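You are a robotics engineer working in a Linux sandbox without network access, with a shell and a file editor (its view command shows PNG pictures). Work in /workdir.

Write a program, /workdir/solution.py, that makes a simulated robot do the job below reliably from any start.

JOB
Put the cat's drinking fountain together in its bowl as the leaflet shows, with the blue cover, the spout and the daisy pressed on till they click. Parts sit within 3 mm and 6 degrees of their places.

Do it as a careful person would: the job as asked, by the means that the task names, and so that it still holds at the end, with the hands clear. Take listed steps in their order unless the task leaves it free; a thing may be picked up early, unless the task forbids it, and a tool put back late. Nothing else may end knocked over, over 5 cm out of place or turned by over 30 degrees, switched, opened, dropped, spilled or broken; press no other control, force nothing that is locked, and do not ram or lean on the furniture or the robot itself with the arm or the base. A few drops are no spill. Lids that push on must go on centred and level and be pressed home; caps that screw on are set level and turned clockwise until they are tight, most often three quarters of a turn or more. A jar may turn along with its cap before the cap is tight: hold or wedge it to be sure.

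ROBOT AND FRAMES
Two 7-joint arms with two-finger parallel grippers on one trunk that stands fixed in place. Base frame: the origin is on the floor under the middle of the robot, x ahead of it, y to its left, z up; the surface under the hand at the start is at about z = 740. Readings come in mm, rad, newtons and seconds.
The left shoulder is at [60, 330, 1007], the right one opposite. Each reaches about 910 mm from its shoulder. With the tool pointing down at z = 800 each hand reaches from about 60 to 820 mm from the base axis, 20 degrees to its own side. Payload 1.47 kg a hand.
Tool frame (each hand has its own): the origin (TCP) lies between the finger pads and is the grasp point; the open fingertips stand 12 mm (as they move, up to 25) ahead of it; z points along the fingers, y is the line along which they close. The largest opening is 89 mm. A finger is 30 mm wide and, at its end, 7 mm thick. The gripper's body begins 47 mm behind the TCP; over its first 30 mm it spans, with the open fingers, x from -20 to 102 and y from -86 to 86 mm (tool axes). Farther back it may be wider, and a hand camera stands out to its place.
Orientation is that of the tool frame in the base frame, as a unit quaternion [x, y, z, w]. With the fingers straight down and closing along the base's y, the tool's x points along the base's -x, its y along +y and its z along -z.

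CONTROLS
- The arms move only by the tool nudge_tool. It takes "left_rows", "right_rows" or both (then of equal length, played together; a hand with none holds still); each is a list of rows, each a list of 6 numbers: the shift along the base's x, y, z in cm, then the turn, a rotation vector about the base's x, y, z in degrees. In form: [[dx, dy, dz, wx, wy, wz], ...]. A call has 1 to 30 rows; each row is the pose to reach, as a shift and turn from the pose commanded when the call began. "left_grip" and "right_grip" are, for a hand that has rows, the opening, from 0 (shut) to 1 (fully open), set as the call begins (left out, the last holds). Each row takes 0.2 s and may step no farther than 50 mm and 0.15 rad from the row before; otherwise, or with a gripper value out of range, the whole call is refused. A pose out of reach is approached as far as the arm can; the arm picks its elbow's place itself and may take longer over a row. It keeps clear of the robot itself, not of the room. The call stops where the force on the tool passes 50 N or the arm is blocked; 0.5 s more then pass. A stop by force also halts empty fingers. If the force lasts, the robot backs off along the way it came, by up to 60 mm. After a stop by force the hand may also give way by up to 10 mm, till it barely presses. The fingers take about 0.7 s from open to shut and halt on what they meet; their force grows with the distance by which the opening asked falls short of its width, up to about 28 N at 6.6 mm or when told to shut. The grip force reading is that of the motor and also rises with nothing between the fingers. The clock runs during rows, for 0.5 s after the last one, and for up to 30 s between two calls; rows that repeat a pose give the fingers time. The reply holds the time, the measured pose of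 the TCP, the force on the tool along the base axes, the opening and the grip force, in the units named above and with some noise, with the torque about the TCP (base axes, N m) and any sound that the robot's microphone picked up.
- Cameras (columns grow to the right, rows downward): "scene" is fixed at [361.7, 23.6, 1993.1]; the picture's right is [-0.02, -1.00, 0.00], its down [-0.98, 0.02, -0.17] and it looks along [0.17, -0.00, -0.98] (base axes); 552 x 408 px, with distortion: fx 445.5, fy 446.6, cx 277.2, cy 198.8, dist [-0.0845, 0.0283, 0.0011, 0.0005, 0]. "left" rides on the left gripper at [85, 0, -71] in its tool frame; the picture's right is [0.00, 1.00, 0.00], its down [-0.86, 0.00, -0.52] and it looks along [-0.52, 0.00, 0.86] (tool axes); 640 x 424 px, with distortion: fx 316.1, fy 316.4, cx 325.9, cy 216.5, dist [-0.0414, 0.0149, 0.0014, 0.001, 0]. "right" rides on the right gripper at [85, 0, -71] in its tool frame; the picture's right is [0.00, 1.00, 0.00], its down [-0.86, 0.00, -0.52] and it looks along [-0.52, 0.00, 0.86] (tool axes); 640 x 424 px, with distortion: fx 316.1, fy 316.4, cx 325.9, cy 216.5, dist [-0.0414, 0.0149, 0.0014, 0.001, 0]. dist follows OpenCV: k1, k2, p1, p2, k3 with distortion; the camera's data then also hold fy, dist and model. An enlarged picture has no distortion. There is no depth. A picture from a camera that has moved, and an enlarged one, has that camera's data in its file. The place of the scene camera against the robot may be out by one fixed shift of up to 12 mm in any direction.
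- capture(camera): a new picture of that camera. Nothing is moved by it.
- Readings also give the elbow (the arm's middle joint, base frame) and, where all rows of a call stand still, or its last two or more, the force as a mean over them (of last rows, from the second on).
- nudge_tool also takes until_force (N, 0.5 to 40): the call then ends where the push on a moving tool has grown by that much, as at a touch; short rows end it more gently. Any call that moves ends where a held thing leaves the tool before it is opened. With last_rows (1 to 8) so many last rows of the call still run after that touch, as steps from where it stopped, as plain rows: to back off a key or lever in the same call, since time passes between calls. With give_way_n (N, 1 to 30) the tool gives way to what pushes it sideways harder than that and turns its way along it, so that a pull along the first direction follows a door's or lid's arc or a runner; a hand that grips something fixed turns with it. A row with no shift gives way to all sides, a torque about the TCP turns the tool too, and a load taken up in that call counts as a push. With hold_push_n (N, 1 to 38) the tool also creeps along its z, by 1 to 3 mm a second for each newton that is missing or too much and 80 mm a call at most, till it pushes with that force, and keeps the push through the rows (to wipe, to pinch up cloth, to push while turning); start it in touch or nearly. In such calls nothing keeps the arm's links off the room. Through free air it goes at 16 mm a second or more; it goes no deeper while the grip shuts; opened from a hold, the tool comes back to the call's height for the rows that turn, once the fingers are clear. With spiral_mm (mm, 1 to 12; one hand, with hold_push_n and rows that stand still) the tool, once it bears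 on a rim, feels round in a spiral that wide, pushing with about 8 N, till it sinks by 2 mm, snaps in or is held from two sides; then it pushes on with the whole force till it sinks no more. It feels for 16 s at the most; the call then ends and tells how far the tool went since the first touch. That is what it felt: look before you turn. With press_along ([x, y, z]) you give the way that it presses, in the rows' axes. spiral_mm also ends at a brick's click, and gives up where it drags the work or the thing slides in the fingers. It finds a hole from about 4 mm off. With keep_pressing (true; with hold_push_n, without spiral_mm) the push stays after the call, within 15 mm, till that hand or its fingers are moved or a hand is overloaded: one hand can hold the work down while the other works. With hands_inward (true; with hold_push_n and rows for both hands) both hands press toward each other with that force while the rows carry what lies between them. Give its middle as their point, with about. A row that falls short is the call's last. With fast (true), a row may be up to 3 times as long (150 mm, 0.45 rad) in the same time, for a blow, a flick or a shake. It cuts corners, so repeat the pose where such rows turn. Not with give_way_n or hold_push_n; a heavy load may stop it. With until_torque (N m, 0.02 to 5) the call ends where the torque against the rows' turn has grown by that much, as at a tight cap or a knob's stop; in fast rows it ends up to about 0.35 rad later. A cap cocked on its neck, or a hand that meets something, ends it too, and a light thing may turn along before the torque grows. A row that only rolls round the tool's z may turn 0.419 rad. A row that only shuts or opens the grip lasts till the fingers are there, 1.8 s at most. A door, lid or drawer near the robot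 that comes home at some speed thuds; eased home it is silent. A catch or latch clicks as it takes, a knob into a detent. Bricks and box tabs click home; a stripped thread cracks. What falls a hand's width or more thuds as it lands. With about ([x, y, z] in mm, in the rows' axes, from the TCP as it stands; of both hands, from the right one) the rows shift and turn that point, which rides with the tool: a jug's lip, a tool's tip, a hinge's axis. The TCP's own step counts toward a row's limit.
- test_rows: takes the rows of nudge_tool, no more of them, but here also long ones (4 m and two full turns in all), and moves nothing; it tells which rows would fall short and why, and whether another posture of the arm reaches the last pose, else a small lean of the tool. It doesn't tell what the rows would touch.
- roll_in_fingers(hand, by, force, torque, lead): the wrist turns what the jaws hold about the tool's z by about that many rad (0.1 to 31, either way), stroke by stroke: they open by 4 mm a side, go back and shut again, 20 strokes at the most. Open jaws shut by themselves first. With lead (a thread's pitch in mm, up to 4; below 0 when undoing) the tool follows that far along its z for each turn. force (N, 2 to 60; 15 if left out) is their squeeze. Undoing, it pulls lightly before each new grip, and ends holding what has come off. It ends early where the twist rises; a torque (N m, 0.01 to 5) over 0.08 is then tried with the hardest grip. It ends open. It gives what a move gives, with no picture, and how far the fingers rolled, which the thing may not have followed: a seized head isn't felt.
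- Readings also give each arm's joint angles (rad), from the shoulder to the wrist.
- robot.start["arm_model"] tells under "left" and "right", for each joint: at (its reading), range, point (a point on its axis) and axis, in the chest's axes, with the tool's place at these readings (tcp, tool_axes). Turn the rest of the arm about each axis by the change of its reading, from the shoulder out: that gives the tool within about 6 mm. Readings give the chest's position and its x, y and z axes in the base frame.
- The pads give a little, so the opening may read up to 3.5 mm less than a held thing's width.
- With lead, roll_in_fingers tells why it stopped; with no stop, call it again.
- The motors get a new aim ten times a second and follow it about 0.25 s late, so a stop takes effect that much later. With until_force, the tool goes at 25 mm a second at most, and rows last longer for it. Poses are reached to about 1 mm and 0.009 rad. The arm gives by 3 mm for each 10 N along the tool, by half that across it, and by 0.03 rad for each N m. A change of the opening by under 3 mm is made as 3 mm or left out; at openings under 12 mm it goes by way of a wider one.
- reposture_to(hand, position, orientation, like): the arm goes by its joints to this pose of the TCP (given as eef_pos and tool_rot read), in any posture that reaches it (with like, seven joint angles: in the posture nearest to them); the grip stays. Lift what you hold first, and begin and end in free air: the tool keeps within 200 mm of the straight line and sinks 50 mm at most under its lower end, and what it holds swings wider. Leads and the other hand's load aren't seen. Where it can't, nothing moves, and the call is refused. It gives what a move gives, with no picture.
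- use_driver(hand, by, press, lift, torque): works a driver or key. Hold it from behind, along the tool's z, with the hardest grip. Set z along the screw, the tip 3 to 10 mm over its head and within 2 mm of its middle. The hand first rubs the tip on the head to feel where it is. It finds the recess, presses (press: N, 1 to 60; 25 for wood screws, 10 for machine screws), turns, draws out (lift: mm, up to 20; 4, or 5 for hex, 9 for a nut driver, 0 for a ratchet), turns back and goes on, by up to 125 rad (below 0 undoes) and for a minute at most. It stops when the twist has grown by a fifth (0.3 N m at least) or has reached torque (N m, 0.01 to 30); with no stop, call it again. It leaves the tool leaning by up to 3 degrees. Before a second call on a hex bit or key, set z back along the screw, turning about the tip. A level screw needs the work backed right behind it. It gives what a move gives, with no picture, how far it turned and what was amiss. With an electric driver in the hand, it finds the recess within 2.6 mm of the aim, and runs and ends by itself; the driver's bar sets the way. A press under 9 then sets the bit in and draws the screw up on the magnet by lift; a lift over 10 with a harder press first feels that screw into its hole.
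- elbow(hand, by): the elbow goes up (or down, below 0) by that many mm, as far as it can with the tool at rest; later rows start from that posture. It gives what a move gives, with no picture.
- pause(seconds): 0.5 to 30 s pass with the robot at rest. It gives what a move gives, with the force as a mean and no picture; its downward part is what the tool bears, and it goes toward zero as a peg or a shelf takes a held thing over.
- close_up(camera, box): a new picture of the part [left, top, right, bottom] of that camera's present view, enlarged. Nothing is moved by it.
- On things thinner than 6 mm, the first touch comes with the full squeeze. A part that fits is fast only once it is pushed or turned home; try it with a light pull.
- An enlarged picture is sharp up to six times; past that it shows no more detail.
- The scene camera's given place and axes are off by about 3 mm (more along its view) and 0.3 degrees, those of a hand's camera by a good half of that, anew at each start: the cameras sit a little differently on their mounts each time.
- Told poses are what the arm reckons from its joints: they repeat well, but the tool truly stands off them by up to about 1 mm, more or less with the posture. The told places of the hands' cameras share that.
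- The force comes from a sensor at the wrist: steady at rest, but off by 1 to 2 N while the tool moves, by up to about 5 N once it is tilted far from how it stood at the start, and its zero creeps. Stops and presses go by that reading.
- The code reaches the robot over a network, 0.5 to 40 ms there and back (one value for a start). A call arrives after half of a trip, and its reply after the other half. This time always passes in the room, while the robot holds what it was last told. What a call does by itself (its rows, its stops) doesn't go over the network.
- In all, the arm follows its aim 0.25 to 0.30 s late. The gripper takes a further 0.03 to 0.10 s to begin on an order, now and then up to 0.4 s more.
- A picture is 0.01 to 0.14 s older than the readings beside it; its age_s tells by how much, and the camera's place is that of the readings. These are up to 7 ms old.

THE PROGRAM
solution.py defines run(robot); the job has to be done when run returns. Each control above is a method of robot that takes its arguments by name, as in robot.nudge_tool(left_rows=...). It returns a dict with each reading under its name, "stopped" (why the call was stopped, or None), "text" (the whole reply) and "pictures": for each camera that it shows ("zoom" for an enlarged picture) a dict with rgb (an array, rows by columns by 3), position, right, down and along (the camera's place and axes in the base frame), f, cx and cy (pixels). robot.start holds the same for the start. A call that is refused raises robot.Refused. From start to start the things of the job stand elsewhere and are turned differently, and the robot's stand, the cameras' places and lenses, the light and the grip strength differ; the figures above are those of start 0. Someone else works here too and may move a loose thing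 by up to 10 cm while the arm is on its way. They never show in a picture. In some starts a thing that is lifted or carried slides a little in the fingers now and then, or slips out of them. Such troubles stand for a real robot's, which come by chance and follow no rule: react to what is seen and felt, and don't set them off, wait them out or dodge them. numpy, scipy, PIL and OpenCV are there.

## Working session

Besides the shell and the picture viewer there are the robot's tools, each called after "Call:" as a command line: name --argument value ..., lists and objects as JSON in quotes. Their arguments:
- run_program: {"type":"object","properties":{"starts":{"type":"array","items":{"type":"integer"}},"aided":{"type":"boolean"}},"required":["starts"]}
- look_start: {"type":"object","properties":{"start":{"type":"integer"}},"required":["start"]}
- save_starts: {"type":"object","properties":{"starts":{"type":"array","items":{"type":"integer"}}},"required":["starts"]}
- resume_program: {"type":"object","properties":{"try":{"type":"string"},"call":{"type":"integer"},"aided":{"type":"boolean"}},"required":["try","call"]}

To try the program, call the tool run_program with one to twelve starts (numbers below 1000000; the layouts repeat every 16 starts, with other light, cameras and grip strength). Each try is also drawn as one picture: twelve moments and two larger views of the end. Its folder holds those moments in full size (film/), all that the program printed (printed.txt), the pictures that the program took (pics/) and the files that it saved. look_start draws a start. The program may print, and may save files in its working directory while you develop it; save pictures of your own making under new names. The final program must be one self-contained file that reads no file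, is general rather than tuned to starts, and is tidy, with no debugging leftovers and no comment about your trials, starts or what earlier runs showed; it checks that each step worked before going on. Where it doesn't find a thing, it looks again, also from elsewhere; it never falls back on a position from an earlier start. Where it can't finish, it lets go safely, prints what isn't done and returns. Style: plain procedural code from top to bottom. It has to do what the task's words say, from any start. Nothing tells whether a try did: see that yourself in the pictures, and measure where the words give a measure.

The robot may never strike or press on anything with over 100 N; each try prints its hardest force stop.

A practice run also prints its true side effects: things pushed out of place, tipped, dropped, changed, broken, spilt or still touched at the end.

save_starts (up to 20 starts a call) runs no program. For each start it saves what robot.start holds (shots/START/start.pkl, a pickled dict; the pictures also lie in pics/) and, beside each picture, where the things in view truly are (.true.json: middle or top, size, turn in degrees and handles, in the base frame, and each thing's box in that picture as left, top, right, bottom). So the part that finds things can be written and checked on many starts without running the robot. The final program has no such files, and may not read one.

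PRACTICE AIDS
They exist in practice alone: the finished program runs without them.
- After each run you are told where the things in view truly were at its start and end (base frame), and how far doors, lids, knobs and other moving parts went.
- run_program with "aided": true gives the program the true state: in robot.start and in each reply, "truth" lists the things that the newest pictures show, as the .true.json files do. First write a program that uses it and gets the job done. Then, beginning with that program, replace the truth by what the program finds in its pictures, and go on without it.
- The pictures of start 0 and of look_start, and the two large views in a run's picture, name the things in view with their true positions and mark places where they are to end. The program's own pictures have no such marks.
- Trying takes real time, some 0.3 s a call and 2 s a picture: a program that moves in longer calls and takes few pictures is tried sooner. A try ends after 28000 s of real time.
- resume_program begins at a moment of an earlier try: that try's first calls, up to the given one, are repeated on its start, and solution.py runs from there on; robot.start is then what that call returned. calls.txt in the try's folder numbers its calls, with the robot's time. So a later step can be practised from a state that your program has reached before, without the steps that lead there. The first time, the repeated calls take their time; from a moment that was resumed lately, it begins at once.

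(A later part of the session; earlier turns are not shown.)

View /workdir/runs/036_start2002/pics/000_scene.png

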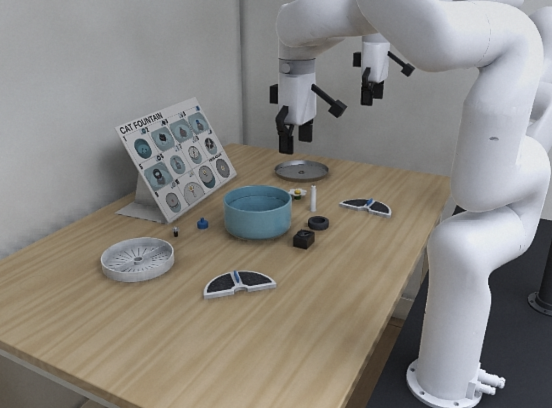

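```bash
cd /workdir; wc -l src/*.py; cat src/a_geometry.py src/b_models.py
```

```text
  215 src/a_geometry.py
  172 src/b_models.py
  228 src/c_vision.py
  138 src/d_spot.py
  258 src/e_motion.py
  202 src/f_plan.py
  484 src/g_job.py
 1697 total
"""Put the cat's drinking fountain together in its bowl, as the leaflet shows.

The scene camera finds the parts. A hand camera then measures each part on the
table, in the fingers and in its place by fitting a model of it to the edges in
the picture. Lengths are in mm and angles in degrees; a pose is a 4 x 4 matrix.
"""
import functools
import re
from types import SimpleNamespace

import cv2
import numpy as np
from scipy.spatial.transform import Rotation

X, Y, Z = np.eye(3)


# ---------------------------------------------------------------- poses

def frame(position=(0, 0, 0), turn=(0, 0, 0)):
    """The pose with this position and this rotation vector."""
    pose = np.eye(4)
    pose[:3, :3] = Rotation.from_rotvec(np.radians(turn)).as_matrix()
    pose[:3, 3] = position
    return pose


def inverse(pose):
    return np.linalg.inv(pose)


def apply(pose, points):
    return np.asarray(points, float) @ pose[:3, :3].T + pose[:3, 3]


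def shifted(pose, shift):
    return frame(shift) @ pose


def turned(pose, turn, about=None):
    """The pose turned by a rotation vector about a point, by default its origin."""
    about = pose[:3, 3] if about is None else about
    return frame(about, turn) @ frame(-about) @ pose


def turn_between(start, end):
    return np.degrees(Rotation.from_matrix(end[:3, :3] @ start[:3, :3].T).as_rotvec())


def length(vectors):
    return np.linalg.norm(vectors, axis=-1)


def unit(vectors):
    return vectors / np.maximum(length(vectors), 1e-9)[..., None]


def heading(angle):
    return np.array([np.cos(np.radians(angle)), np.sin(np.radians(angle)), 0.0])


def bearing(vector):
    return np.degrees(np.arctan2(vector[..., 1], vector[..., 0]))


def wrap(angle, period=360):
    return (angle + period / 2) % period - period / 2


def upright_turn(axis):
    """The least rotation vector that brings the vertical onto this axis."""
    across = np.cross(Z, axis)
    return unit(across) * np.degrees(np.arctan2(length(across), axis[2]))


def lean(pose):
    """How far the pose's z axis is from pointing up."""
    return np.degrees(np.arccos(np.clip(pose[..., 2, 2], -1, 1)))


def first(option):
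    return option[0]


def grid(one, other, reach, step):
    """Shifts along two axes, up to reach either way."""
    count = int(round(reach / step))
    a, b = np.mgrid[-count:count + 1, -count:count + 1].reshape(2, -1) * float(step)
    return a[:, None] * one + b[:, None] * other


# ---------------------------------------------------------------- shapes
# A solid is a box cut to a ring round the z axis, [x0, x1, y0, y1, z0, z1, r0, r1],
# turned by a yaw and with a colour. An edge point is [place, direction, radius]:
# with a radius it is the middle of a rounded edge, which is seen by its outline.

WOOD, DARK, LIGHT, BLUE, YELLOW = range(5)
FAR = 1e4


def tube(colour, r0, r1, z0, z1, x0=-FAR, y0=-FAR, yaw=0):
    return [max(x0, -r1), r1, max(y0, -r1), r1, z0, z1, r0, r1, yaw, colour]


def box(colour, x0, x1, y0, y1, z0, z1, yaw=0):
    return [x0, x1, y0, y1, z0, z1, 0, FAR, yaw, colour]


def edge(points, directions, radius):
    points, directions = np.broadcast_arrays(points, directions)
    return np.vstack([np.c_[points, directions, np.full(len(points), r)]
                      for r in {radius, -radius}])


def line(start, end, radius=0, step=1.0):
    start, end = np.array(start, float), np.array(end, float)
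    count = max(2, int(length(end - start) / step))
    share = (np.arange(count)[:, None] + 0.5) / count
    return edge(start + share * (end - start), unit(end - start), radius)


def circle(r, z, radius=0, arc=(0, 360), x=0, oval=1):
    count = max(4, int((arc[1] - arc[0]) * np.sqrt(r + radius) / 18))
    angle = np.radians(arc[0] + (arc[1] - arc[0]) * (np.arange(count) + 0.5) / count)
    cos, sin, zero = np.cos(angle), np.sin(angle), np.zeros(count)
    return edge(np.c_[x + oval * r * cos, r * sin, zero + z],
                unit(np.c_[-oval * sin, cos, zero]), radius)


def wall(r, z0, z1):
    return line((0, 0, z0), (0, 0, z1), r)


def copies(edges, count, start=0):
    """The edges repeated evenly round the z axis."""
    edges = np.vstack(edges)
    turns = [frame(turn=Z * (start + 360 * k / count)) for k in range(count)]
    return np.vstack([np.c_[apply(t, edges[:, :3]), apply(t, edges[:, 3:6]), edges[:, 6]]
                      for t in turns])


def mirrored(edges):
    """The edges and their mirror image in the x-z plane."""
    edges = np.vstack(edges)
    return np.vstack([edges, edges * [1, -1, 1, 1, -1, 1, 1]])


def shape(solids, edges, **facts):
    """A model, with the middle of its edges, their reach from it, and their radius and height."""
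    edges = np.vstack(edges)
    middle = (edges[:, :3].min(0) + edges[:, :3].max(0)) / 2
    radius = np.max(length(edges[:, :2] - middle[:2]) + edges[:, 6])
    return dict(solids=np.array(solids, float), edges=edges, middle=middle,
                size=np.max(length(edges[:, :3] - middle) + edges[:, 6]),
                radius=radius, wide=radius > 50, height=edges[:, 2].max(), **facts)


def middle_of(model, pose):
    return apply(pose, model["middle"])


def edge_points(model, pose):
    return apply(pose, model["edges"][:, :3])


def undersides(model, pose):
    """The edge points, those of rounded edges moved down to their lowest."""
    level = length(np.cross(model["edges"][:, 3:6], pose[2, :3]))
    return edge_points(model, pose) - np.outer(np.abs(model["edges"][:, 6]) * level, Z)


def in_solids(solids, points):
    """The coordinates of points in each solid's own frame, as solids by points."""
    cos, sin = np.cos(np.radians(solids[:, 8:9])), np.sin(np.radians(solids[:, 8:9]))
    x, y, z = points.T
    return x * cos + y * sin, y * cos - x * sin, z + 0 * cos


def clearance(model, pose, points):
    """How far each point is from the model; below zero inside it."""
    solids = model["solids"]
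    x, y, z = in_solids(solids, apply(inverse(pose), points))
    x0, x1, y0, y1, z0, z1, r0, r1 = solids[:, :8].T[:, :, None]
    r = np.hypot(x, y)
    hole = np.where(r0 > 0, r0 - r, -FAR)
    return np.max([x0 - x, x - x1, y0 - y, y - y1, z0 - z, z - z1, r - r1, hole], 0).min(0)


def first_hits(model, pose, eye, points, grow=0.0):
    """For each solid and point, the share of the way from the eye where the solid is met."""
    solids, back = model["solids"], inverse(pose)
    origin = in_solids(solids, apply(back, [eye]))
    way = [p - o + 1e-7 for p, o in zip(in_solids(solids, apply(back, points)), origin)]
    enter, leave = 0.0, np.inf
    for k in range(3):
        a = (solids[:, 2 * k, None] - grow - origin[k]) / way[k]
        b = (solids[:, 2 * k + 1, None] + grow - origin[k]) / way[k]
        enter, leave = np.maximum(enter, np.minimum(a, b)), np.minimum(leave, np.maximum(a, b))
    square = way[0] ** 2 + way[1] ** 2
    nearest = -(origin[0] * way[0] + origin[1] * way[1]) / square
    aside = (origin[0] + nearest * way[0]) ** 2 + (origin[1] + nearest * way[1]) ** 2
    bore = np.where(solids[:, 6:7] > 0, np.maximum(solids[:, 6:7] - grow, 0), 0)
    outer = np.sqrt(np.maximum((solids[:, 7:8] + grow) ** 2 - aside, 0) / square)
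    inner = np.sqrt(np.maximum(bore ** 2 - aside, 0) / square)
    enter, leave = np.maximum(enter, nearest - outer), np.minimum(leave, nearest + outer)
    enter = np.where(np.abs(enter - nearest) < inner, nearest + inner, enter)
    return np.where(enter < leave, enter, np.inf)


def unhidden(eye, points, things, grow):
    """Which points the eye sees past all things, each a model and its pose."""
    free = np.ones(len(points), bool)
    for model, pose in things:
        free &= first_hits(model, pose, eye, points, grow).min(0) >= 1
    return free


# ---------------------------------------------------------------- the gripper

DOWN = frame(turn=180 * Y)
FULLY_OPEN = 88.8


def tip(gap):
    """How far the fingertips stand ahead of the TCP at this opening."""
    return np.sqrt(55.2 ** 2 - (gap - 18.2) ** 2 / 4) - 29.9


def pair(x, y0, y1, z0, z1):
    return [box(DARK, -x, x, y0, y1, z0, z1), box(DARK, -x, x, -y1, -y0, z0, z1)]


def fingers(gap):
    """Both fingers with their links, in the tool frame."""
    y, z = 0.506 * gap, tip(gap)
    solids = (pair(13, y, y + 7, z - 41, z) + pair(16, y, y + 7, z - 41, z - 2)
              + pair(8, y, y + 14, z - 41, z - 11) + pair(17, y, y + 26, z - 60, z - 36))
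    return shape(solids, [mirrored([
        line((12.8, y + 2.5, z - 3.2), (12.8, y + 6.3, z - 3.2), 3.2, 0.3),
        line((16, y + 7.05, z - 3), (16, y + 7.05, z - 19), 0, 0.7),
        line((7.8, y + 14.15, z - 13), (7.8, y + 14.15, z - 23), 0, 0.7),
        line((7.8, y + 10, z - 11.1), (7.8, y + 13, z - 11.1), 0, 0.3),
        line((-11, y, z - 0.9), (11, y, z - 0.9)),
        line((-14.85, y, z - 5), (-14.85, y, z - 30)),
        line((14.85, y, z - 5), (14.85, y, z - 30))])])


@functools.cache
def hand_points(gap, spacing=7):
    """Points on the skin of the whole gripper, its camera included; closest on the fingers."""
    knuckle = 54 + 0.37 * gap
    solids = [*fingers(gap)["solids"], *pair(17, knuckle - 22, knuckle, -70, -36),
              box(DARK, -21, 30, -52, 52, -79, -47), box(DARK, -40, 40, -52, 52, -190, -79),
              box(DARK, -57, -32, -17, 17, -119, -83), box(DARK, 74, 106, -14, 14, -98, -66),
              box(DARK, 40, 86, -10, 10, -125, -92)]
    points = []
    for solid in solids:
        ends = np.reshape(solid[:6], (3, 2))
        step = spacing if ends[2, 1] > -30 else spacing + 6
        axes = [np.linspace(low, high, int((high - low) / step) + 2) for low, high in ends]
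        block = np.stack(np.meshgrid(*axes), -1).reshape(-1, 3)
        points.append(block[np.isclose(block[:, :, None], ends).any((1, 2))])
    return np.vstack(points)


# ---------------------------------------------------------------- the parts
# Each stands on the origin of its frame and looks the same again after a turn by its
# period. Seat is its height over the table when it is in place, entry how far over the
# seat it first meets the other parts, and slack how far over the seat it may be let go.
# Tipped lists its other ways of resting: the lean, the spin and the origin's height.

def grip(point, yaw, width, depth, ask=0, spare=8, roll=0, cost=0):
    """A hold on this point, that deep in the fingers, which close along y turned by yaw."""
    return dict(pose=frame(point, yaw * Z) @ frame(turn=roll * X) @ DOWN,
                width=width, depth=depth, ask=ask, open=round(width + 2 * spare), cost=cost)


BOWL = shape(
    [tube(BLUE, 87.2, 91.8, 60, 89), tube(BLUE, 76, 90, 0, 60), tube(BLUE, 0, 80, 0, 8),
     *[box(BLUE, 26.2, 28.9, -23.9, 23.9, 8, 15.4, yaw) for yaw in (0, 180)]],
    [circle(89.5, 88.1, 2.4),
     copies([line((26.2, -21, 15.5), (26.2, 21, 15.5), 0, 2),
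             line((28.9, -24, 15.5), (28.9, 24, 15.5), 0, 2),
             mirrored([line((12.2, 21.15, 15.5), (26, 21.15, 15.5)),
                       line((12.2, 23.9, 15.5), (29, 23.9, 15.5)),
                       line((12.2, 21.15, 15.5), (12.2, 23.9, 15.5))])], 2)],
    period=180)

MOTOR = shape(
    [box(DARK, -24.6, 24.6, -17.3, 17.3, 2, 28.5), box(DARK, -22.3, 22.3, -19.6, 19.6, 2, 28.5),
     box(DARK, -22.3, 22.3, -17.3, 17.3, 0, 29.8), tube(DARK, 15.65, 17.6, 29, 33)],
    [copies([*[line((-22, 17.2, z), (22, 17.2, z), 2.65, 2) for z in (3, 27.5)],
             *[line((22.25, -17, z), (22.25, 17, z), 2.65, 2) for z in (3, 27.5)],
             *[line((22.25, y, 3), (22.25, y, 27), 2.65, 2) for y in (-17.2, 17.2)]], 2),
     circle(17.6, 33), circle(15.65, 33), circle(15.65, 30.1), circle(6.2, 30.1)],
    period=180, seat=8, entry=8, slack=3, on=["bowl"],
    tipped=[(90, 0, 24.9), (90, 90, 19.9), (180, 0, 33)],
    grips=[grip((0, 0, 22), 90, 50, 9), grip((0, 0, 22), 0, 40, 9, cost=1)])

ROTOR = shape(
    [tube(DARK, 0, 5.45, 0, 16), tube(LIGHT, 0, 2.7, 16, 26),
     *[box(LIGHT, -10, 10, -1, 1, 16, 23.9, yaw) for yaw in (0, 60, 120)]],
    [wall(5.45, 1, 15), circle(5.45, 0.1),
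     copies([mirrored([line((3.5, 1, 23.9), (9.5, 1, 23.9), 0, 0.8),
                       line((10, 1, 17), (10, 1, 23.4), 0, 1.2)]),
             line((10, -0.5, 23.9), (10, 0.5, 23.9))], 6)],
    period=60, seat=22, entry=19, slack=9.5, drop=7, on=["motor"], tight=True, spins=True,
    tipped=[(77, 30, 5.3), (162, 30, 25.6)],
    grips=[grip((0, 0, 21), 0, 18.3, 7), grip((0, 0, 20), 90, 20, 6, cost=4)],
    spare_grips=[grip((0, 0, 8), yaw, 10.9, 6, cost=4) for yaw in (0, 30)])

COVER = shape(
    [tube(BLUE, 0, 15, 0, 13.5), tube(BLUE, 0, 13.5, 0, 15), tube(BLUE, 0, 5, 15, 26),
     tube(BLUE, 0, 4, 15, 27)],
    [circle(15, 0), wall(15, 1, 13), circle(15, 13.5), circle(5.1, 15.1), wall(5, 16, 25),
     circle(5, 26), circle(4, 27), circle(2.95, 27)],
    period=0, seat=38, entry=10, slack=2.4, on=["motor"], press=(15, 14), tight=True,
    tipped=[(90, 0, 15), (129, 0, 20.1)],
    grips=[grip((0, 0, 10.5), 0, 29.6, 4.5)])

FOAM = shape(
    [tube(DARK, 18.6, 29, 2, 16), tube(DARK, 18.6, 27, 0, 17.9)],
    [circle(27.1, 2, 1.95), wall(29.05, 3, 15), circle(27.1, 16, 1.95), circle(18.6, 17.9),
     circle(18.6, 0)],
    period=0, seat=38, entry=15, slack=2, on=["motor", "cover"], soft=True,
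    tipped=[(90, 0, 29)],
    grips=[grip((0, 0, 11), 0, 58, 6, ask=53)])

SPOUT = shape(
    [tube(LIGHT, 0, 9.55, 0, 5), tube(LIGHT, 0, 8.05, 0, 67.8), tube(LIGHT, 0, 6, 60, 76.8),
     tube(LIGHT, 0, 5, 60, 77.8)],
    [circle(9.55, 0), wall(9.55, 1, 5), line((0, 0, 10), (0, 0, 66), 8.05, 1.5), circle(8.05, 67.8),
     wall(6, 69, 76), circle(5.05, 77.8), circle(3.9, 77.8)],
    period=0, seat=53, entry=12, slack=4, on=["cover"], press=(78, 0), tight=True,
    tipped=[(91.4, 0, 9.6)],
    grips=[grip((0, 0, 56), 0, 16.1, 9)])

TRAY = shape(
    [tube(LIGHT, 83, 85.6, 0, 26), tube(LIGHT, 10, 83, 0, 3), tube(LIGHT, 10, 13, 0, 11.8),
     *[box(LIGHT, -1.5, 1.5, 12, 83, 0, 16.6, yaw) for yaw in (0, 180)]],
    [circle(85.7, 26), circle(83, 26), circle(85.4, 0), circle(13.05, 11.8), circle(10, 11.8),
     copies([line((x, 15, 16.6), (x, 80, 16.6)) for x in (-1.5, 1.5)], 2),
     copies([line((30, y, 3.2), (66, y, 3.2), 0, 12) for y in (-0.7, 0.7)], 24, 7.5)],
    period=180, seat=60, entry=71, slack=2.5, on=["spout", "bowl"],
    grips=[grip((0, 33, 12), 90, 2.8, 6, spare=6)]
    + [grip(84.3 * heading(yaw) + 19 * Z, yaw + side, 2.6, 8, spare=6, cost=3)
       for yaw in range(-60, 61, 30) for side in (-90, 90)])

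FILTER = shape(
    [tube(LIGHT, 15.6, 81.1, 0, 9.2, 3.2), box(BLUE, 25, 60, -2, 2, 9, 23.3),
     tube(DARK, 23, 74.4, 9, 10.7, 10, 8.9), tube(DARK, 23, 74.4, 9, 10.7, 8.9, 10, -90)],
    [mirrored([circle(81.15, 9.2, 0, (0, 86)), circle(81.15, 0, 0, (0, 86)),
               *[line((3.2, 18, z), (3.2, 78, z), 0, 3) for z in (0, 9.2)],
               circle(15.6, 9.2, 0, (0, 70)), circle(74.45, 10.7, 0, (10, 78)),
               line((9.95, 24, 10.7), (9.95, 68, 10.7), 0, 2),
               line((24, 8.9, 10.7), (68, 8.9, 10.7), 0, 2),
               line((27, 2.05, 23.2), (58, 2.05, 23.2), 0, 2)])],
    period=360, seat=63, entry=23, slack=4, on=["tray"],
    grips=[grip((42, 0, 18.5), yaw, 4.4, 6, spare=6, cost=yaw / 100) for yaw in (0, 180)])

DISH = shape(
    [tube(LIGHT, 9, 90, 0, 2.5), tube(LIGHT, 9, 11.9, 0, 5.7), tube(LIGHT, 90.5, 92, 2, 8),
     tube(LIGHT, 93.5, 95, 8, 13), tube(LIGHT, 94.7, 96.2, 13, 15.8)],
    [circle(96.2, 15.85), circle(88.3, 2.5), circle(11.9, 5.7), circle(9, 5.7)],
    period=0, seat=90, entry=41, slack=4, on=["spout"],
    grips=[grip((92.8, 0, 10), 90 * side, 4, 6, spare=4.5, roll=22 * side) for side in (-1, 1)])

DAISY = shape(
    [tube(DARK, 0, 10, 0, 13), tube(LIGHT, 10, 16, 13, 17.3), tube(LIGHT, 16, 24, 17, 21.5),
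     *[box(LIGHT, 20, 27.5, -6, 6, 20, 21.8, yaw) for yaw in range(30, 360, 60)],
     tube(YELLOW, 0, 9.6, 13, 22), tube(YELLOW, 0, 7.5, 13, 25.8)],
    [copies([circle(9.6, 22, 0, (-85, 85), 21.8, 0.77)], 6, 30), circle(10.1, 17.4),
     circle(3, 21, 6.8), circle(10, 0)],
    period=60, seat=121, entry=10, slack=4, on=["spout"], press=(27.5, 0), tight=True, soft=True,
    tipped=[(47.5, 0, 7.4), (80, 0, 23.7), (166, 0, 27.7)],
    grips=[grip((0, 0, 20.5), yaw, 55, 9, ask=47, cost=0.5 * (yaw == 0)) for yaw in (0, 30)])

MODELS = {"bowl": BOWL, "motor": MOTOR, "rotor": ROTOR, "cover": COVER, "foam ring": FOAM,
          "spout": SPOUT, "tray": TRAY, "first filter": FILTER, "second filter": FILTER,
          "dish": DISH, "daisy": DAISY}
TABLE = 740.0


def rests(model):
    """The poses in which the part can rest on the table, upright first."""
    return [frame((TABLE + height) * Z, angle * Y) @ frame(turn=spin * Z)
            for angle, spin, height in [(0, 0, 0)] + model.get("tipped", [])]
```

```bash
cd /workdir; cat src/c_vision.py src/d_spot.py
```

```text
# ---------------------------------------------------------------- measuring in pictures

def camera_pose(data):
    pose = frame(data["position"])
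    pose[:3, :3] = Rotation.from_matrix(
        np.array([data["right"], data["down"], data["along"]]).T).as_matrix()
    return pose


def contrast(slope, level):
    """Edge strength from 0 to 1, for a slope in grey values per pixel at this brightness."""
    square = (slope / (0.9 + 0.012 * level)) ** 2
    return square / (square + 1)


def as_picture(data, pose, others=()):
    """A picture from this pose, with the things that may hide what is looked for.

    Its field holds each edge as a vector at twice its angle.
    """
    rgb = np.float32(data["rgb"])
    smooth = cv2.GaussianBlur(rgb, (0, 0), 1.5)
    dx, dy = (cv2.Sobel(smooth, -1, 1 - k, k, scale=0.125) for k in (0, 1))
    double = np.dstack([(dx * dx - dy * dy).mean(2), (2 * dx * dy).mean(2)])
    field = unit(double) * contrast(np.sqrt(length(double)), smooth.mean(2))[..., None]
    return dict(rgb=rgb, smooth=cv2.GaussianBlur(rgb, (0, 0), 1.0), fields={0: np.float32(field)},
                pose=pose, f=data["f"], middle=np.array([data["cx"], data["cy"]]), others=others)


def project(picture, points):
    seen = (points - picture["pose"][:3, 3]) @ picture["pose"][:3, :3]
    return seen[..., :2] / np.maximum(seen[..., 2:], 1) * picture["f"] + picture["middle"]


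def pixels_per_mm(picture, point):
    return picture["f"] / max((point - picture["pose"][:3, 3]) @ picture["pose"][:3, 2], 30)


def within(picture, pixels, border=0):
    size = np.array(picture["rgb"].shape[1::-1])
    return np.all((pixels >= border) & (pixels <= size - 1 - border), -1)


def sample(image, pixels):
    """The image's values at pixels given as rows by columns by two."""
    return cv2.remap(image, np.float32(pixels), None, cv2.INTER_LINEAR,
                     borderMode=cv2.BORDER_REPLICATE)


def outline(picture, model, pose):
    """The points of the model's edges that the camera sees, and the way across each."""
    eye, edges = picture["pose"][:3, 3], model["edges"]
    points, along, radius = apply(pose, edges[:, :3]), edges[:, 3:6] @ pose[:3, :3].T, edges[:, 6:]
    side = np.cross(along, eye - points)
    share = np.clip(radius / np.maximum(length(side), 1e-6)[:, None], -1, 1)
    side = unit(side)
    points = points + radius * (side * np.sqrt(1 - share ** 2) + np.cross(side, along) * share)
    pixels = project(picture, points)
    ahead = project(picture, points + along) - pixels
    keep = (within(picture, pixels, 4) & (np.abs(share[:, 0]) < 1)
            & (length(ahead) > 0.3 * pixels_per_mm(picture, pose[:3, 3]))
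            & unhidden(eye, points, [(model, pose)], -0.2)
            & unhidden(eye, points, picture["others"], 1.2))
    return points[keep], unit(ahead[keep])[:, ::-1] * [1, -1]


def agreement(picture, model, pose, shifts, step):
    """For each shift of the pose, how well the model's edges agree with the picture's."""
    points, across = outline(picture, model, pose)
    if len(points) < 15:
        return np.zeros(len(shifts))
    if step not in picture["fields"]:
        blur = max(0.7, 0.5 * step * pixels_per_mm(picture, pose[:3, 3]))
        field = cv2.GaussianBlur(picture["fields"][0], (0, 0), blur)
        picture["fields"][step] = field * float(max(1, 0.5 * blur))
    some = np.linspace(0, len(points) - 1, min(len(points), 300 if len(shifts) < 900 else 120))
    a, b = across[some.astype(int)].T
    pixels = project(picture, points[some.astype(int)] + shifts[:, None])
    agree = (sample(picture["fields"][step], pixels) * np.c_[a * a - b * b, 2 * a * b]).sum(-1)
    return (np.minimum(agree, 1) * within(picture, pixels)).mean(1)


def best_shift(pictures, model, pose, shifts, step):
    """The best agreement with the pictures among these shifts, and the pose shifted so."""
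    scores = np.mean([agreement(picture, model, pose, shifts, step) for picture in pictures], 0)
    return scores.max(), shifted(pose, shifts[scores.argmax()]) if scores.max() > 0 else pose


def search_edges(pictures, model, poses, shifts, step):
    """Of these poses, each with all shifts, the one that agrees best with the pictures."""
    return max((best_shift(pictures, model, pose, shifts, step) for pose in poses), key=first)[1]


def nearest_edges(picture, pixels, across, reach):
    """How many pixels across from each of these an edge lies, and how clear it is."""
    steps = np.arange(-int(reach) - 3, int(reach) + 4)
    rays = pixels[:, None] + steps[:, None] * across[:, None]
    along = across[:, None, ::-1] * [1, -1]
    profile = np.mean([sample(picture["smooth"], rays + k * along) for k in (-2, 0, 2)], 0)
    slope = length(profile[:, 2:] - profile[:, :-2]) / (2 * np.sqrt(3))
    before, here, after = slope[:, :-2], slope[:, 1:-1], slope[:, 2:]
    clear = contrast(here, profile[:, 2:-2].mean(2)) * (here >= before) * (here > after)
    best = (clear * here ** 0.3 * np.exp(-(steps[2:-2] / reach) ** 2)).argmax(1)
    pick = np.arange(len(best)), best
    between = (after - before)[pick] / np.maximum(2 * (2 * here - before - after)[pick], 1e-6)
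    return steps[2:-2][best] + np.clip(between, -0.5, 0.5), clear[pick]


def misfits(picture, model, pose, axes, about, window):
    """A row for each visible edge point: how far off the picture's edge lies, how clear that
    is, and how shifts along the axes, turns about them and a change of size move the point."""
    points, across = outline(picture, model, pose)
    if not len(points):
        return np.zeros((0, 9))
    pixels = project(picture, points)
    moves = [*axes.T, *[np.cross(np.radians(axis), points - about) for axis in axes.T],
             (points - middle_of(model, pose)) / model["size"]]
    effects = [((project(picture, points + move / 10) - pixels) * across).sum(1) * 10
               for move in moves]
    return np.array([*nearest_edges(picture, pixels, across, window), *effects]).T


def fit(pictures, model, pose, doubt, expected=None, axes=np.eye(3), pivot=None, reach=1.5):
    """Move the pose till the model's edges lie on those in the pictures.

    Doubt tells how far it may be from the expected pose, along these axes and about them
    at the pivot. Blur may make the thing look a little larger or smaller than it is.
    Returns the pose and the share of the visible edges that were found.
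    """
    expected = pose if expected is None else expected
    pivot = model["middle"] if pivot is None else pivot
    stiffness, share = np.diag(1 / np.square([*doubt, 0.2])), 0.0
    for narrowing in (1, 0.7, 0.5, 0.35, 0.25, 0.25):
        scale, about = pixels_per_mm(pictures[0], middle_of(model, pose)), apply(pose, pivot)
        window, noise = max(2.5, reach * narrowing * scale), 0.3 + 0.08 * scale
        rows = np.vstack([misfits(one, model, pose, axes, about, window) for one in pictures])
        if len(rows) < 15:
            return pose, 0.0
        offsets, clear, effect, change = rows[:, 0], rows[:, 1], rows[:, 2:], np.zeros(7)
        strayed = np.r_[(about - apply(expected, pivot)) @ axes,
                        turn_between(expected, pose) @ axes, 0]
        for softness in (1, 0.6, 0.4, 0.3):
            misfit = (offsets - effect @ change) / max(noise, softness * window)
            weight = clear / (1 + misfit ** 2) ** 2 * min(1, 40 / len(rows)) / noise ** 2
            change = np.linalg.solve(effect.T * weight @ effect + stiffness,
                                     effect.T * weight @ offsets - stiffness @ strayed)
        pose = shifted(turned(pose, axes @ change[3:6], about), axes @ change[:3])
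        share = np.mean((clear > 0.5) & (np.abs(offsets - effect @ change) < 0.8 + 0.2 * scale))
    return pose, share


def turns_of(model, pose, step, span=180):
    """The pose turned about the vertical in steps, as far as that makes a difference."""
    period = model["period"] if abs(pose[2, 2]) > 0.99 else 360
    count = int(min(span, period / 2) / step)
    middle = middle_of(model, pose)
    return [turned(pose, k * step * Z, middle) for k in sorted(range(-count, count + 1), key=abs)]


def locate(pictures, model, pose, reach, span=0, tilt=0.1):
    """Find a resting thing up to reach from this pose, and turned by up to span.

    Through a lens that is a little off, a wide thing seems nearer or farther than it is.
    Where its height is known, it is then fitted freely and slid back along the line of sight.
    """
    while reach > 1:
        step = max(0.5, reach / 8)
        turn = min(10, 80 * step / model["radius"])
        pose = search_edges(pictures, model, turns_of(model, pose, turn, span),
                            grid(X, Y, reach, step), step)
        reach, span = 1.5 * step, min(span, turn)
    yaw = 3 if model["period"] or lean(pose) > 10 else 0.01
    seen, share = fit(pictures, model, pose, [2, 2, 0.3 + 0.3 * tilt, tilt, tilt, yaw], reach=1)
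    if model["wide"] and tilt < 1 and share < 0.65:
        free = fit(pictures, model, pose, [3, 3, 3, tilt, tilt, yaw], reach=5)[0]
        free, better = fit(pictures, model, free, [2, 2, 2, tilt, tilt, yaw])
        sight = middle_of(model, free) - pictures[0]["pose"][:3, 3]
        if better > share + 0.1:
            return shifted(free, sight * (pose - free)[2, 3] / sight[2]), better
    return seen, share


def fallen_poses(model, turn):
    """The thing turned every way that it may come to lie, in steps of this angle."""
    return [frame(turn=angle * heading(towards)) @ frame(turn=spin * Z) @ frame(-model["middle"])
            for angle in np.arange(0, 45 if model["wide"] else 185, turn)
            for towards in np.arange(0, 360, turn / max(np.sin(np.radians(angle)), 0.01))
            for spin in np.arange(0, model["period"] or 1, turn)]


def new_edges(picture):
    """The picture without the edges of the things that are known."""
    bare, unknown = dict(picture, others=()), np.ones(picture["rgb"].shape[:2], np.float32)
    for model, pose in picture["others"]:
        for column, row in project(bare, outline(bare, model, pose)[0]):
            cv2.circle(unknown, (round(column), round(row)), 7, 0, -1)
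    return dict(bare, fields={0: picture["fields"][0] * unknown[..., None]})


def locate_fallen(pictures, model, place, things):
    """Find a thing that lies anyhow near this place, on the table or on these things.

    Returns the pose and how well its edges agree with those that nothing else explains.
    """
    floor, sky = grid(X, Y, 200, 2) + [*place[:2], TABLE], place + 1e5 * Z
    hits = np.min([first_hits(*thing, sky, floor).min(0) for thing in things], 0, initial=1)
    tops = np.float32(sky[2] + hits * (TABLE - sky[2])).reshape(201, 201).T
    step = np.clip(model["size"] / 10, 2.5, 5)
    plain, shifts, rough = [new_edges(one) for one in pictures], grid(X, Y, 85, step), []
    for pose in fallen_poses(model, np.degrees(2.4 * step / model["size"])):
        points = undersides(model, pose)[::len(model["edges"]) // 60]
        cells = (points[:, :2] + shifts[:, None, :2]) / 2 + 100
        for support in [tops, cv2.erode(tops, np.ones((9, 9)))] if model["wide"] else [tops]:
            shifts[:, 2] = (sample(support, cells) - points[:, 2]).max(1) - place[2]
            rough.append(best_shift(plain, model, shifted(pose, place), shifts, step))
    nearby = np.vstack([grid(X, Y, step, step / 2) + k * step * Z for k in range(-2, 3)])
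    fine = [(0.0, None)]
    for _, pose in sorted(rough, key=first)[-40:]:
        pose = search_edges(plain, model, [pose], nearby, step / 2)
        for reach in (1.5 * step, step, 1.5):
            pose = fit(pictures, model, pose, [3, 3, 3, 8, 8, 8], reach=reach)[0]
            sunk = max(0, TABLE - undersides(model, pose)[:, 2].min())
            if sunk < 6:
                agree = best_shift(plain, model, pose, np.zeros((1, 3)), 0.5)[0]
                fine.append((agree, shifted(pose, sunk * Z)))
    return max(fine, key=first)[::-1]


# ---------------------------------------------------------------- finding things by colour

def plan_view(pictures):
    """Pictures from one place, joined to a view straight down on the table at 1 px a mm."""
    eye = pictures[0]["pose"][:3, 3]
    x, y = np.mgrid[1020:270:-1, 680:-680:-1]
    rgb, seen = np.zeros(x.shape + (3,), np.float32), np.zeros(x.shape, bool)
    for picture in pictures:
        pixels = project(picture, np.dstack([x, y, 0 * x + TABLE]))
        inside = within(picture, pixels)
        rgb[inside], seen = sample(picture["rgb"], pixels)[inside], seen | inside
    data = dict(rgb=rgb, f=eye[2] - TABLE, cx=680 - eye[1], cy=1020 - eye[0])
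    return dict(as_picture(data, frame(eye, 180 * unit(X - Y))), seen=seen)


def ramp(value, low, high):
    return np.clip((value - low) / (high - low), 0, 1)


def colour_shares(view):
    """For each colour, how much each pixel looks like it, judged against the wood."""
    logs = np.log(cv2.GaussianBlur(view["rgb"], (0, 0), 0.7) + 6)
    tints = np.dstack([logs[..., 2] - logs[..., 0], logs[..., 1]])
    usual = np.median(tints[view["seen"]], 0)
    plain = np.float32(view["seen"] & np.all(np.abs(tints - usual) < [0.15, 0.4], -1))[..., None]
    sums = cv2.blur(np.float32(np.dstack([(tints - usual) * plain, plain])), (121, 121))
    blueness, light = np.moveaxis(tints - usual - sums[..., :2] / (sums[..., 2:] + 0.02), -1, 0)
    blue = ramp(blueness, 0.55, 0.75)
    yellow = ramp(blueness, -0.25, -0.5)
    dark = ramp(light, -0.45, -0.7) * (1 - blue)
    pale = ramp(blueness, 0.08, 0.2) * (1 - blue - dark)
    wood = np.clip(1 - blue - yellow - dark - pale, 0, 1)
    shares = np.float32([wood, dark, pale, blue, yellow])
    shares[1:] = 0.75 * shares[1:] + 0.25 * (1 - wood)
    shares *= view["seen"]
    shares[WOOD] += ~view["seen"]
    return shares


def footprint(view, model, pose, step, border):
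    """Points that the camera would see of the thing and of the table round it, with colours."""
    eye, reach = view["pose"][:3, 3], np.hypot(model["radius"], model["height"] / 2) + border
    rays = middle_of(model, pose) + grid(X, Y, reach, step) - eye
    rays *= (TABLE - eye[2]) / rays[:, 2:]
    hits = first_hits(model, pose, eye, eye + rays)
    way, side = hits.min(0), int(round(np.sqrt(len(rays))))
    apart = cv2.distanceTransform(np.uint8(way > 1.1).reshape(side, side), cv2.DIST_L2, 3).ravel()
    keep = (way <= 1.1) | ((apart * step > 0.3 * border) & (apart * step <= border))
    colours = np.where(way <= 1.1, model["solids"][hits.argmin(0), 9], WOOD)
    return (eye + rays * np.minimum(way, 1)[:, None])[keep], colours[keep].astype(int)


def colour_match(view, shares, model, pose, shifts):
    """How well the thing's colours agree with the view at each shift, from 0 to 1."""
    size = max(model["radius"], 0.3 * model["height"])
    points, colours = footprint(view, model, pose, 0.7 + size / 18, 5 + size / 12)
    logs = []
    for colour in np.unique(colours):
        some = points[colours == colour]
        if len(some) >= 0.02 * len(points):
            some = some[np.random.default_rng(0).permutation(len(some))[:100]]
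            pixels = project(view, some + shifts[:, None])
            logs.append(np.log(sample(shares[colour], pixels).mean(1) + 0.01))
    return np.exp(np.mean(logs, 0))


def match_at(view, shares, model, ways, spot):
    """How well a thing, resting in one of these ways, explains a patch seen at this spot."""
    eye, step = view["pose"][:3, 3], 1 + model["radius"] / 25
    shifts, score, best = grid(X, Y, 5 * step, step), 0.0, None
    round_look = model is BOWL or model is TRAY
    for rest in ways:
        middle = middle_of(model, rest)
        place = eye + (spot - eye) * (eye[2] - middle[2]) / (eye[2] - spot[2])
        for pose in turns_of(model, shifted(rest, place - middle), 360 if round_look else 15):
            scores = colour_match(view, shares, model, pose, shifts)
            if scores.max() > score:
                score, best = scores.max(), shifted(pose, shifts[scores.argmax()])
    if score < 0.55:
        return 0.0, best
    best = search_edges([view], model, turns_of(model, best, 12), grid(X, Y, 6 + 2.5 * step, 2), 2)
    best = search_edges([view], model, turns_of(model, best, 4), grid(X, Y, 3, 1), 1)
    best, share = fit([view], model, best, [3, 3, 0.1, 0.1, 0.1, 10], reach=3)
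    return score * (0.5 + share), best


def patches(shares, least):
    """The spots on the table where something that wide, or wider, covers the wood."""
    depth = cv2.distanceTransform(np.uint8(shares[WOOD] < 0.5), cv2.DIST_L2, 3)
    _, _, sizes, middles = cv2.connectedComponentsWithStats(np.uint8(depth > least / 2))
    return [np.array([1020 - row, 680 - column, TABLE])
            for size, (column, row) in zip(sizes[1:, 4], middles[1:]) if size > 20]


def blank_out(shares, mask):
    shares[:, cv2.dilate(np.uint8(mask), np.ones((7, 7))) > 0] = np.float32([[0.8]] + [[0.1]] * 4)


def covered_by(view, model, pose):
    points, _ = footprint(view, model, pose, 1.5, 0)
    hull = cv2.convexHull(np.int32(project(view, points)))
    return cv2.fillConvexPoly(np.zeros(view["seen"].shape, np.uint8), hull, 1)


def share_out(view, shares, ways, least):
    """Give each patch to the thing that explains it best. Ways tells how each may lie."""
    found, matches = {}, {}
    while len(found) < len(ways):
        keys = [(name, *np.round(spot)) for name in ways if name not in found
                for spot in patches(shares, least)]
        for name, *spot in set(keys) - set(matches):
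            matches[name, *spot] = match_at(view, shares, MODELS[name], ways[name], np.array(spot))
        key = max(keys, key=lambda key: matches[key][0], default=None)
        if key is None or matches[key][0] < 0.45:
            break
        found[key[0]] = matches[key][1]
        blank_out(shares, covered_by(view, MODELS[key[0]], found[key[0]]))
    return found


def spot_things(view, ways, earlier, placed):
    """Find these things in a plan view, first where they lay earlier; also the room round them."""
    shares = colour_shares(view)
    found = {name: pose for name, pose in earlier.items() if name in placed
             or colour_match(view, shares, MODELS[name], pose, grid(X, Y, 4, 2)).max() > 0.6}
    for name, pose in found.items():
        blank_out(shares, covered_by(view, MODELS[name], pose))
    sought = {name: ways[name] for name in ways if name not in found}
    wide = {name: sought.pop(name) for name in list(sought) if MODELS[name]["wide"]}
    found |= share_out(view, shares, wide, 50)
    other = np.pad((shares[WOOD] < 0.5) | ~view["seen"], 1, constant_values=True)
    other[:, :50] = other[:, -50:] = True
    labels = cv2.connectedComponents(np.uint8(other))[1]
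    room = labels[1:-1, 1:-1] == labels[0, 0]
    blank_out(shares, room)
    return found | share_out(view, shares, sought, 4), room & view["seen"]
```

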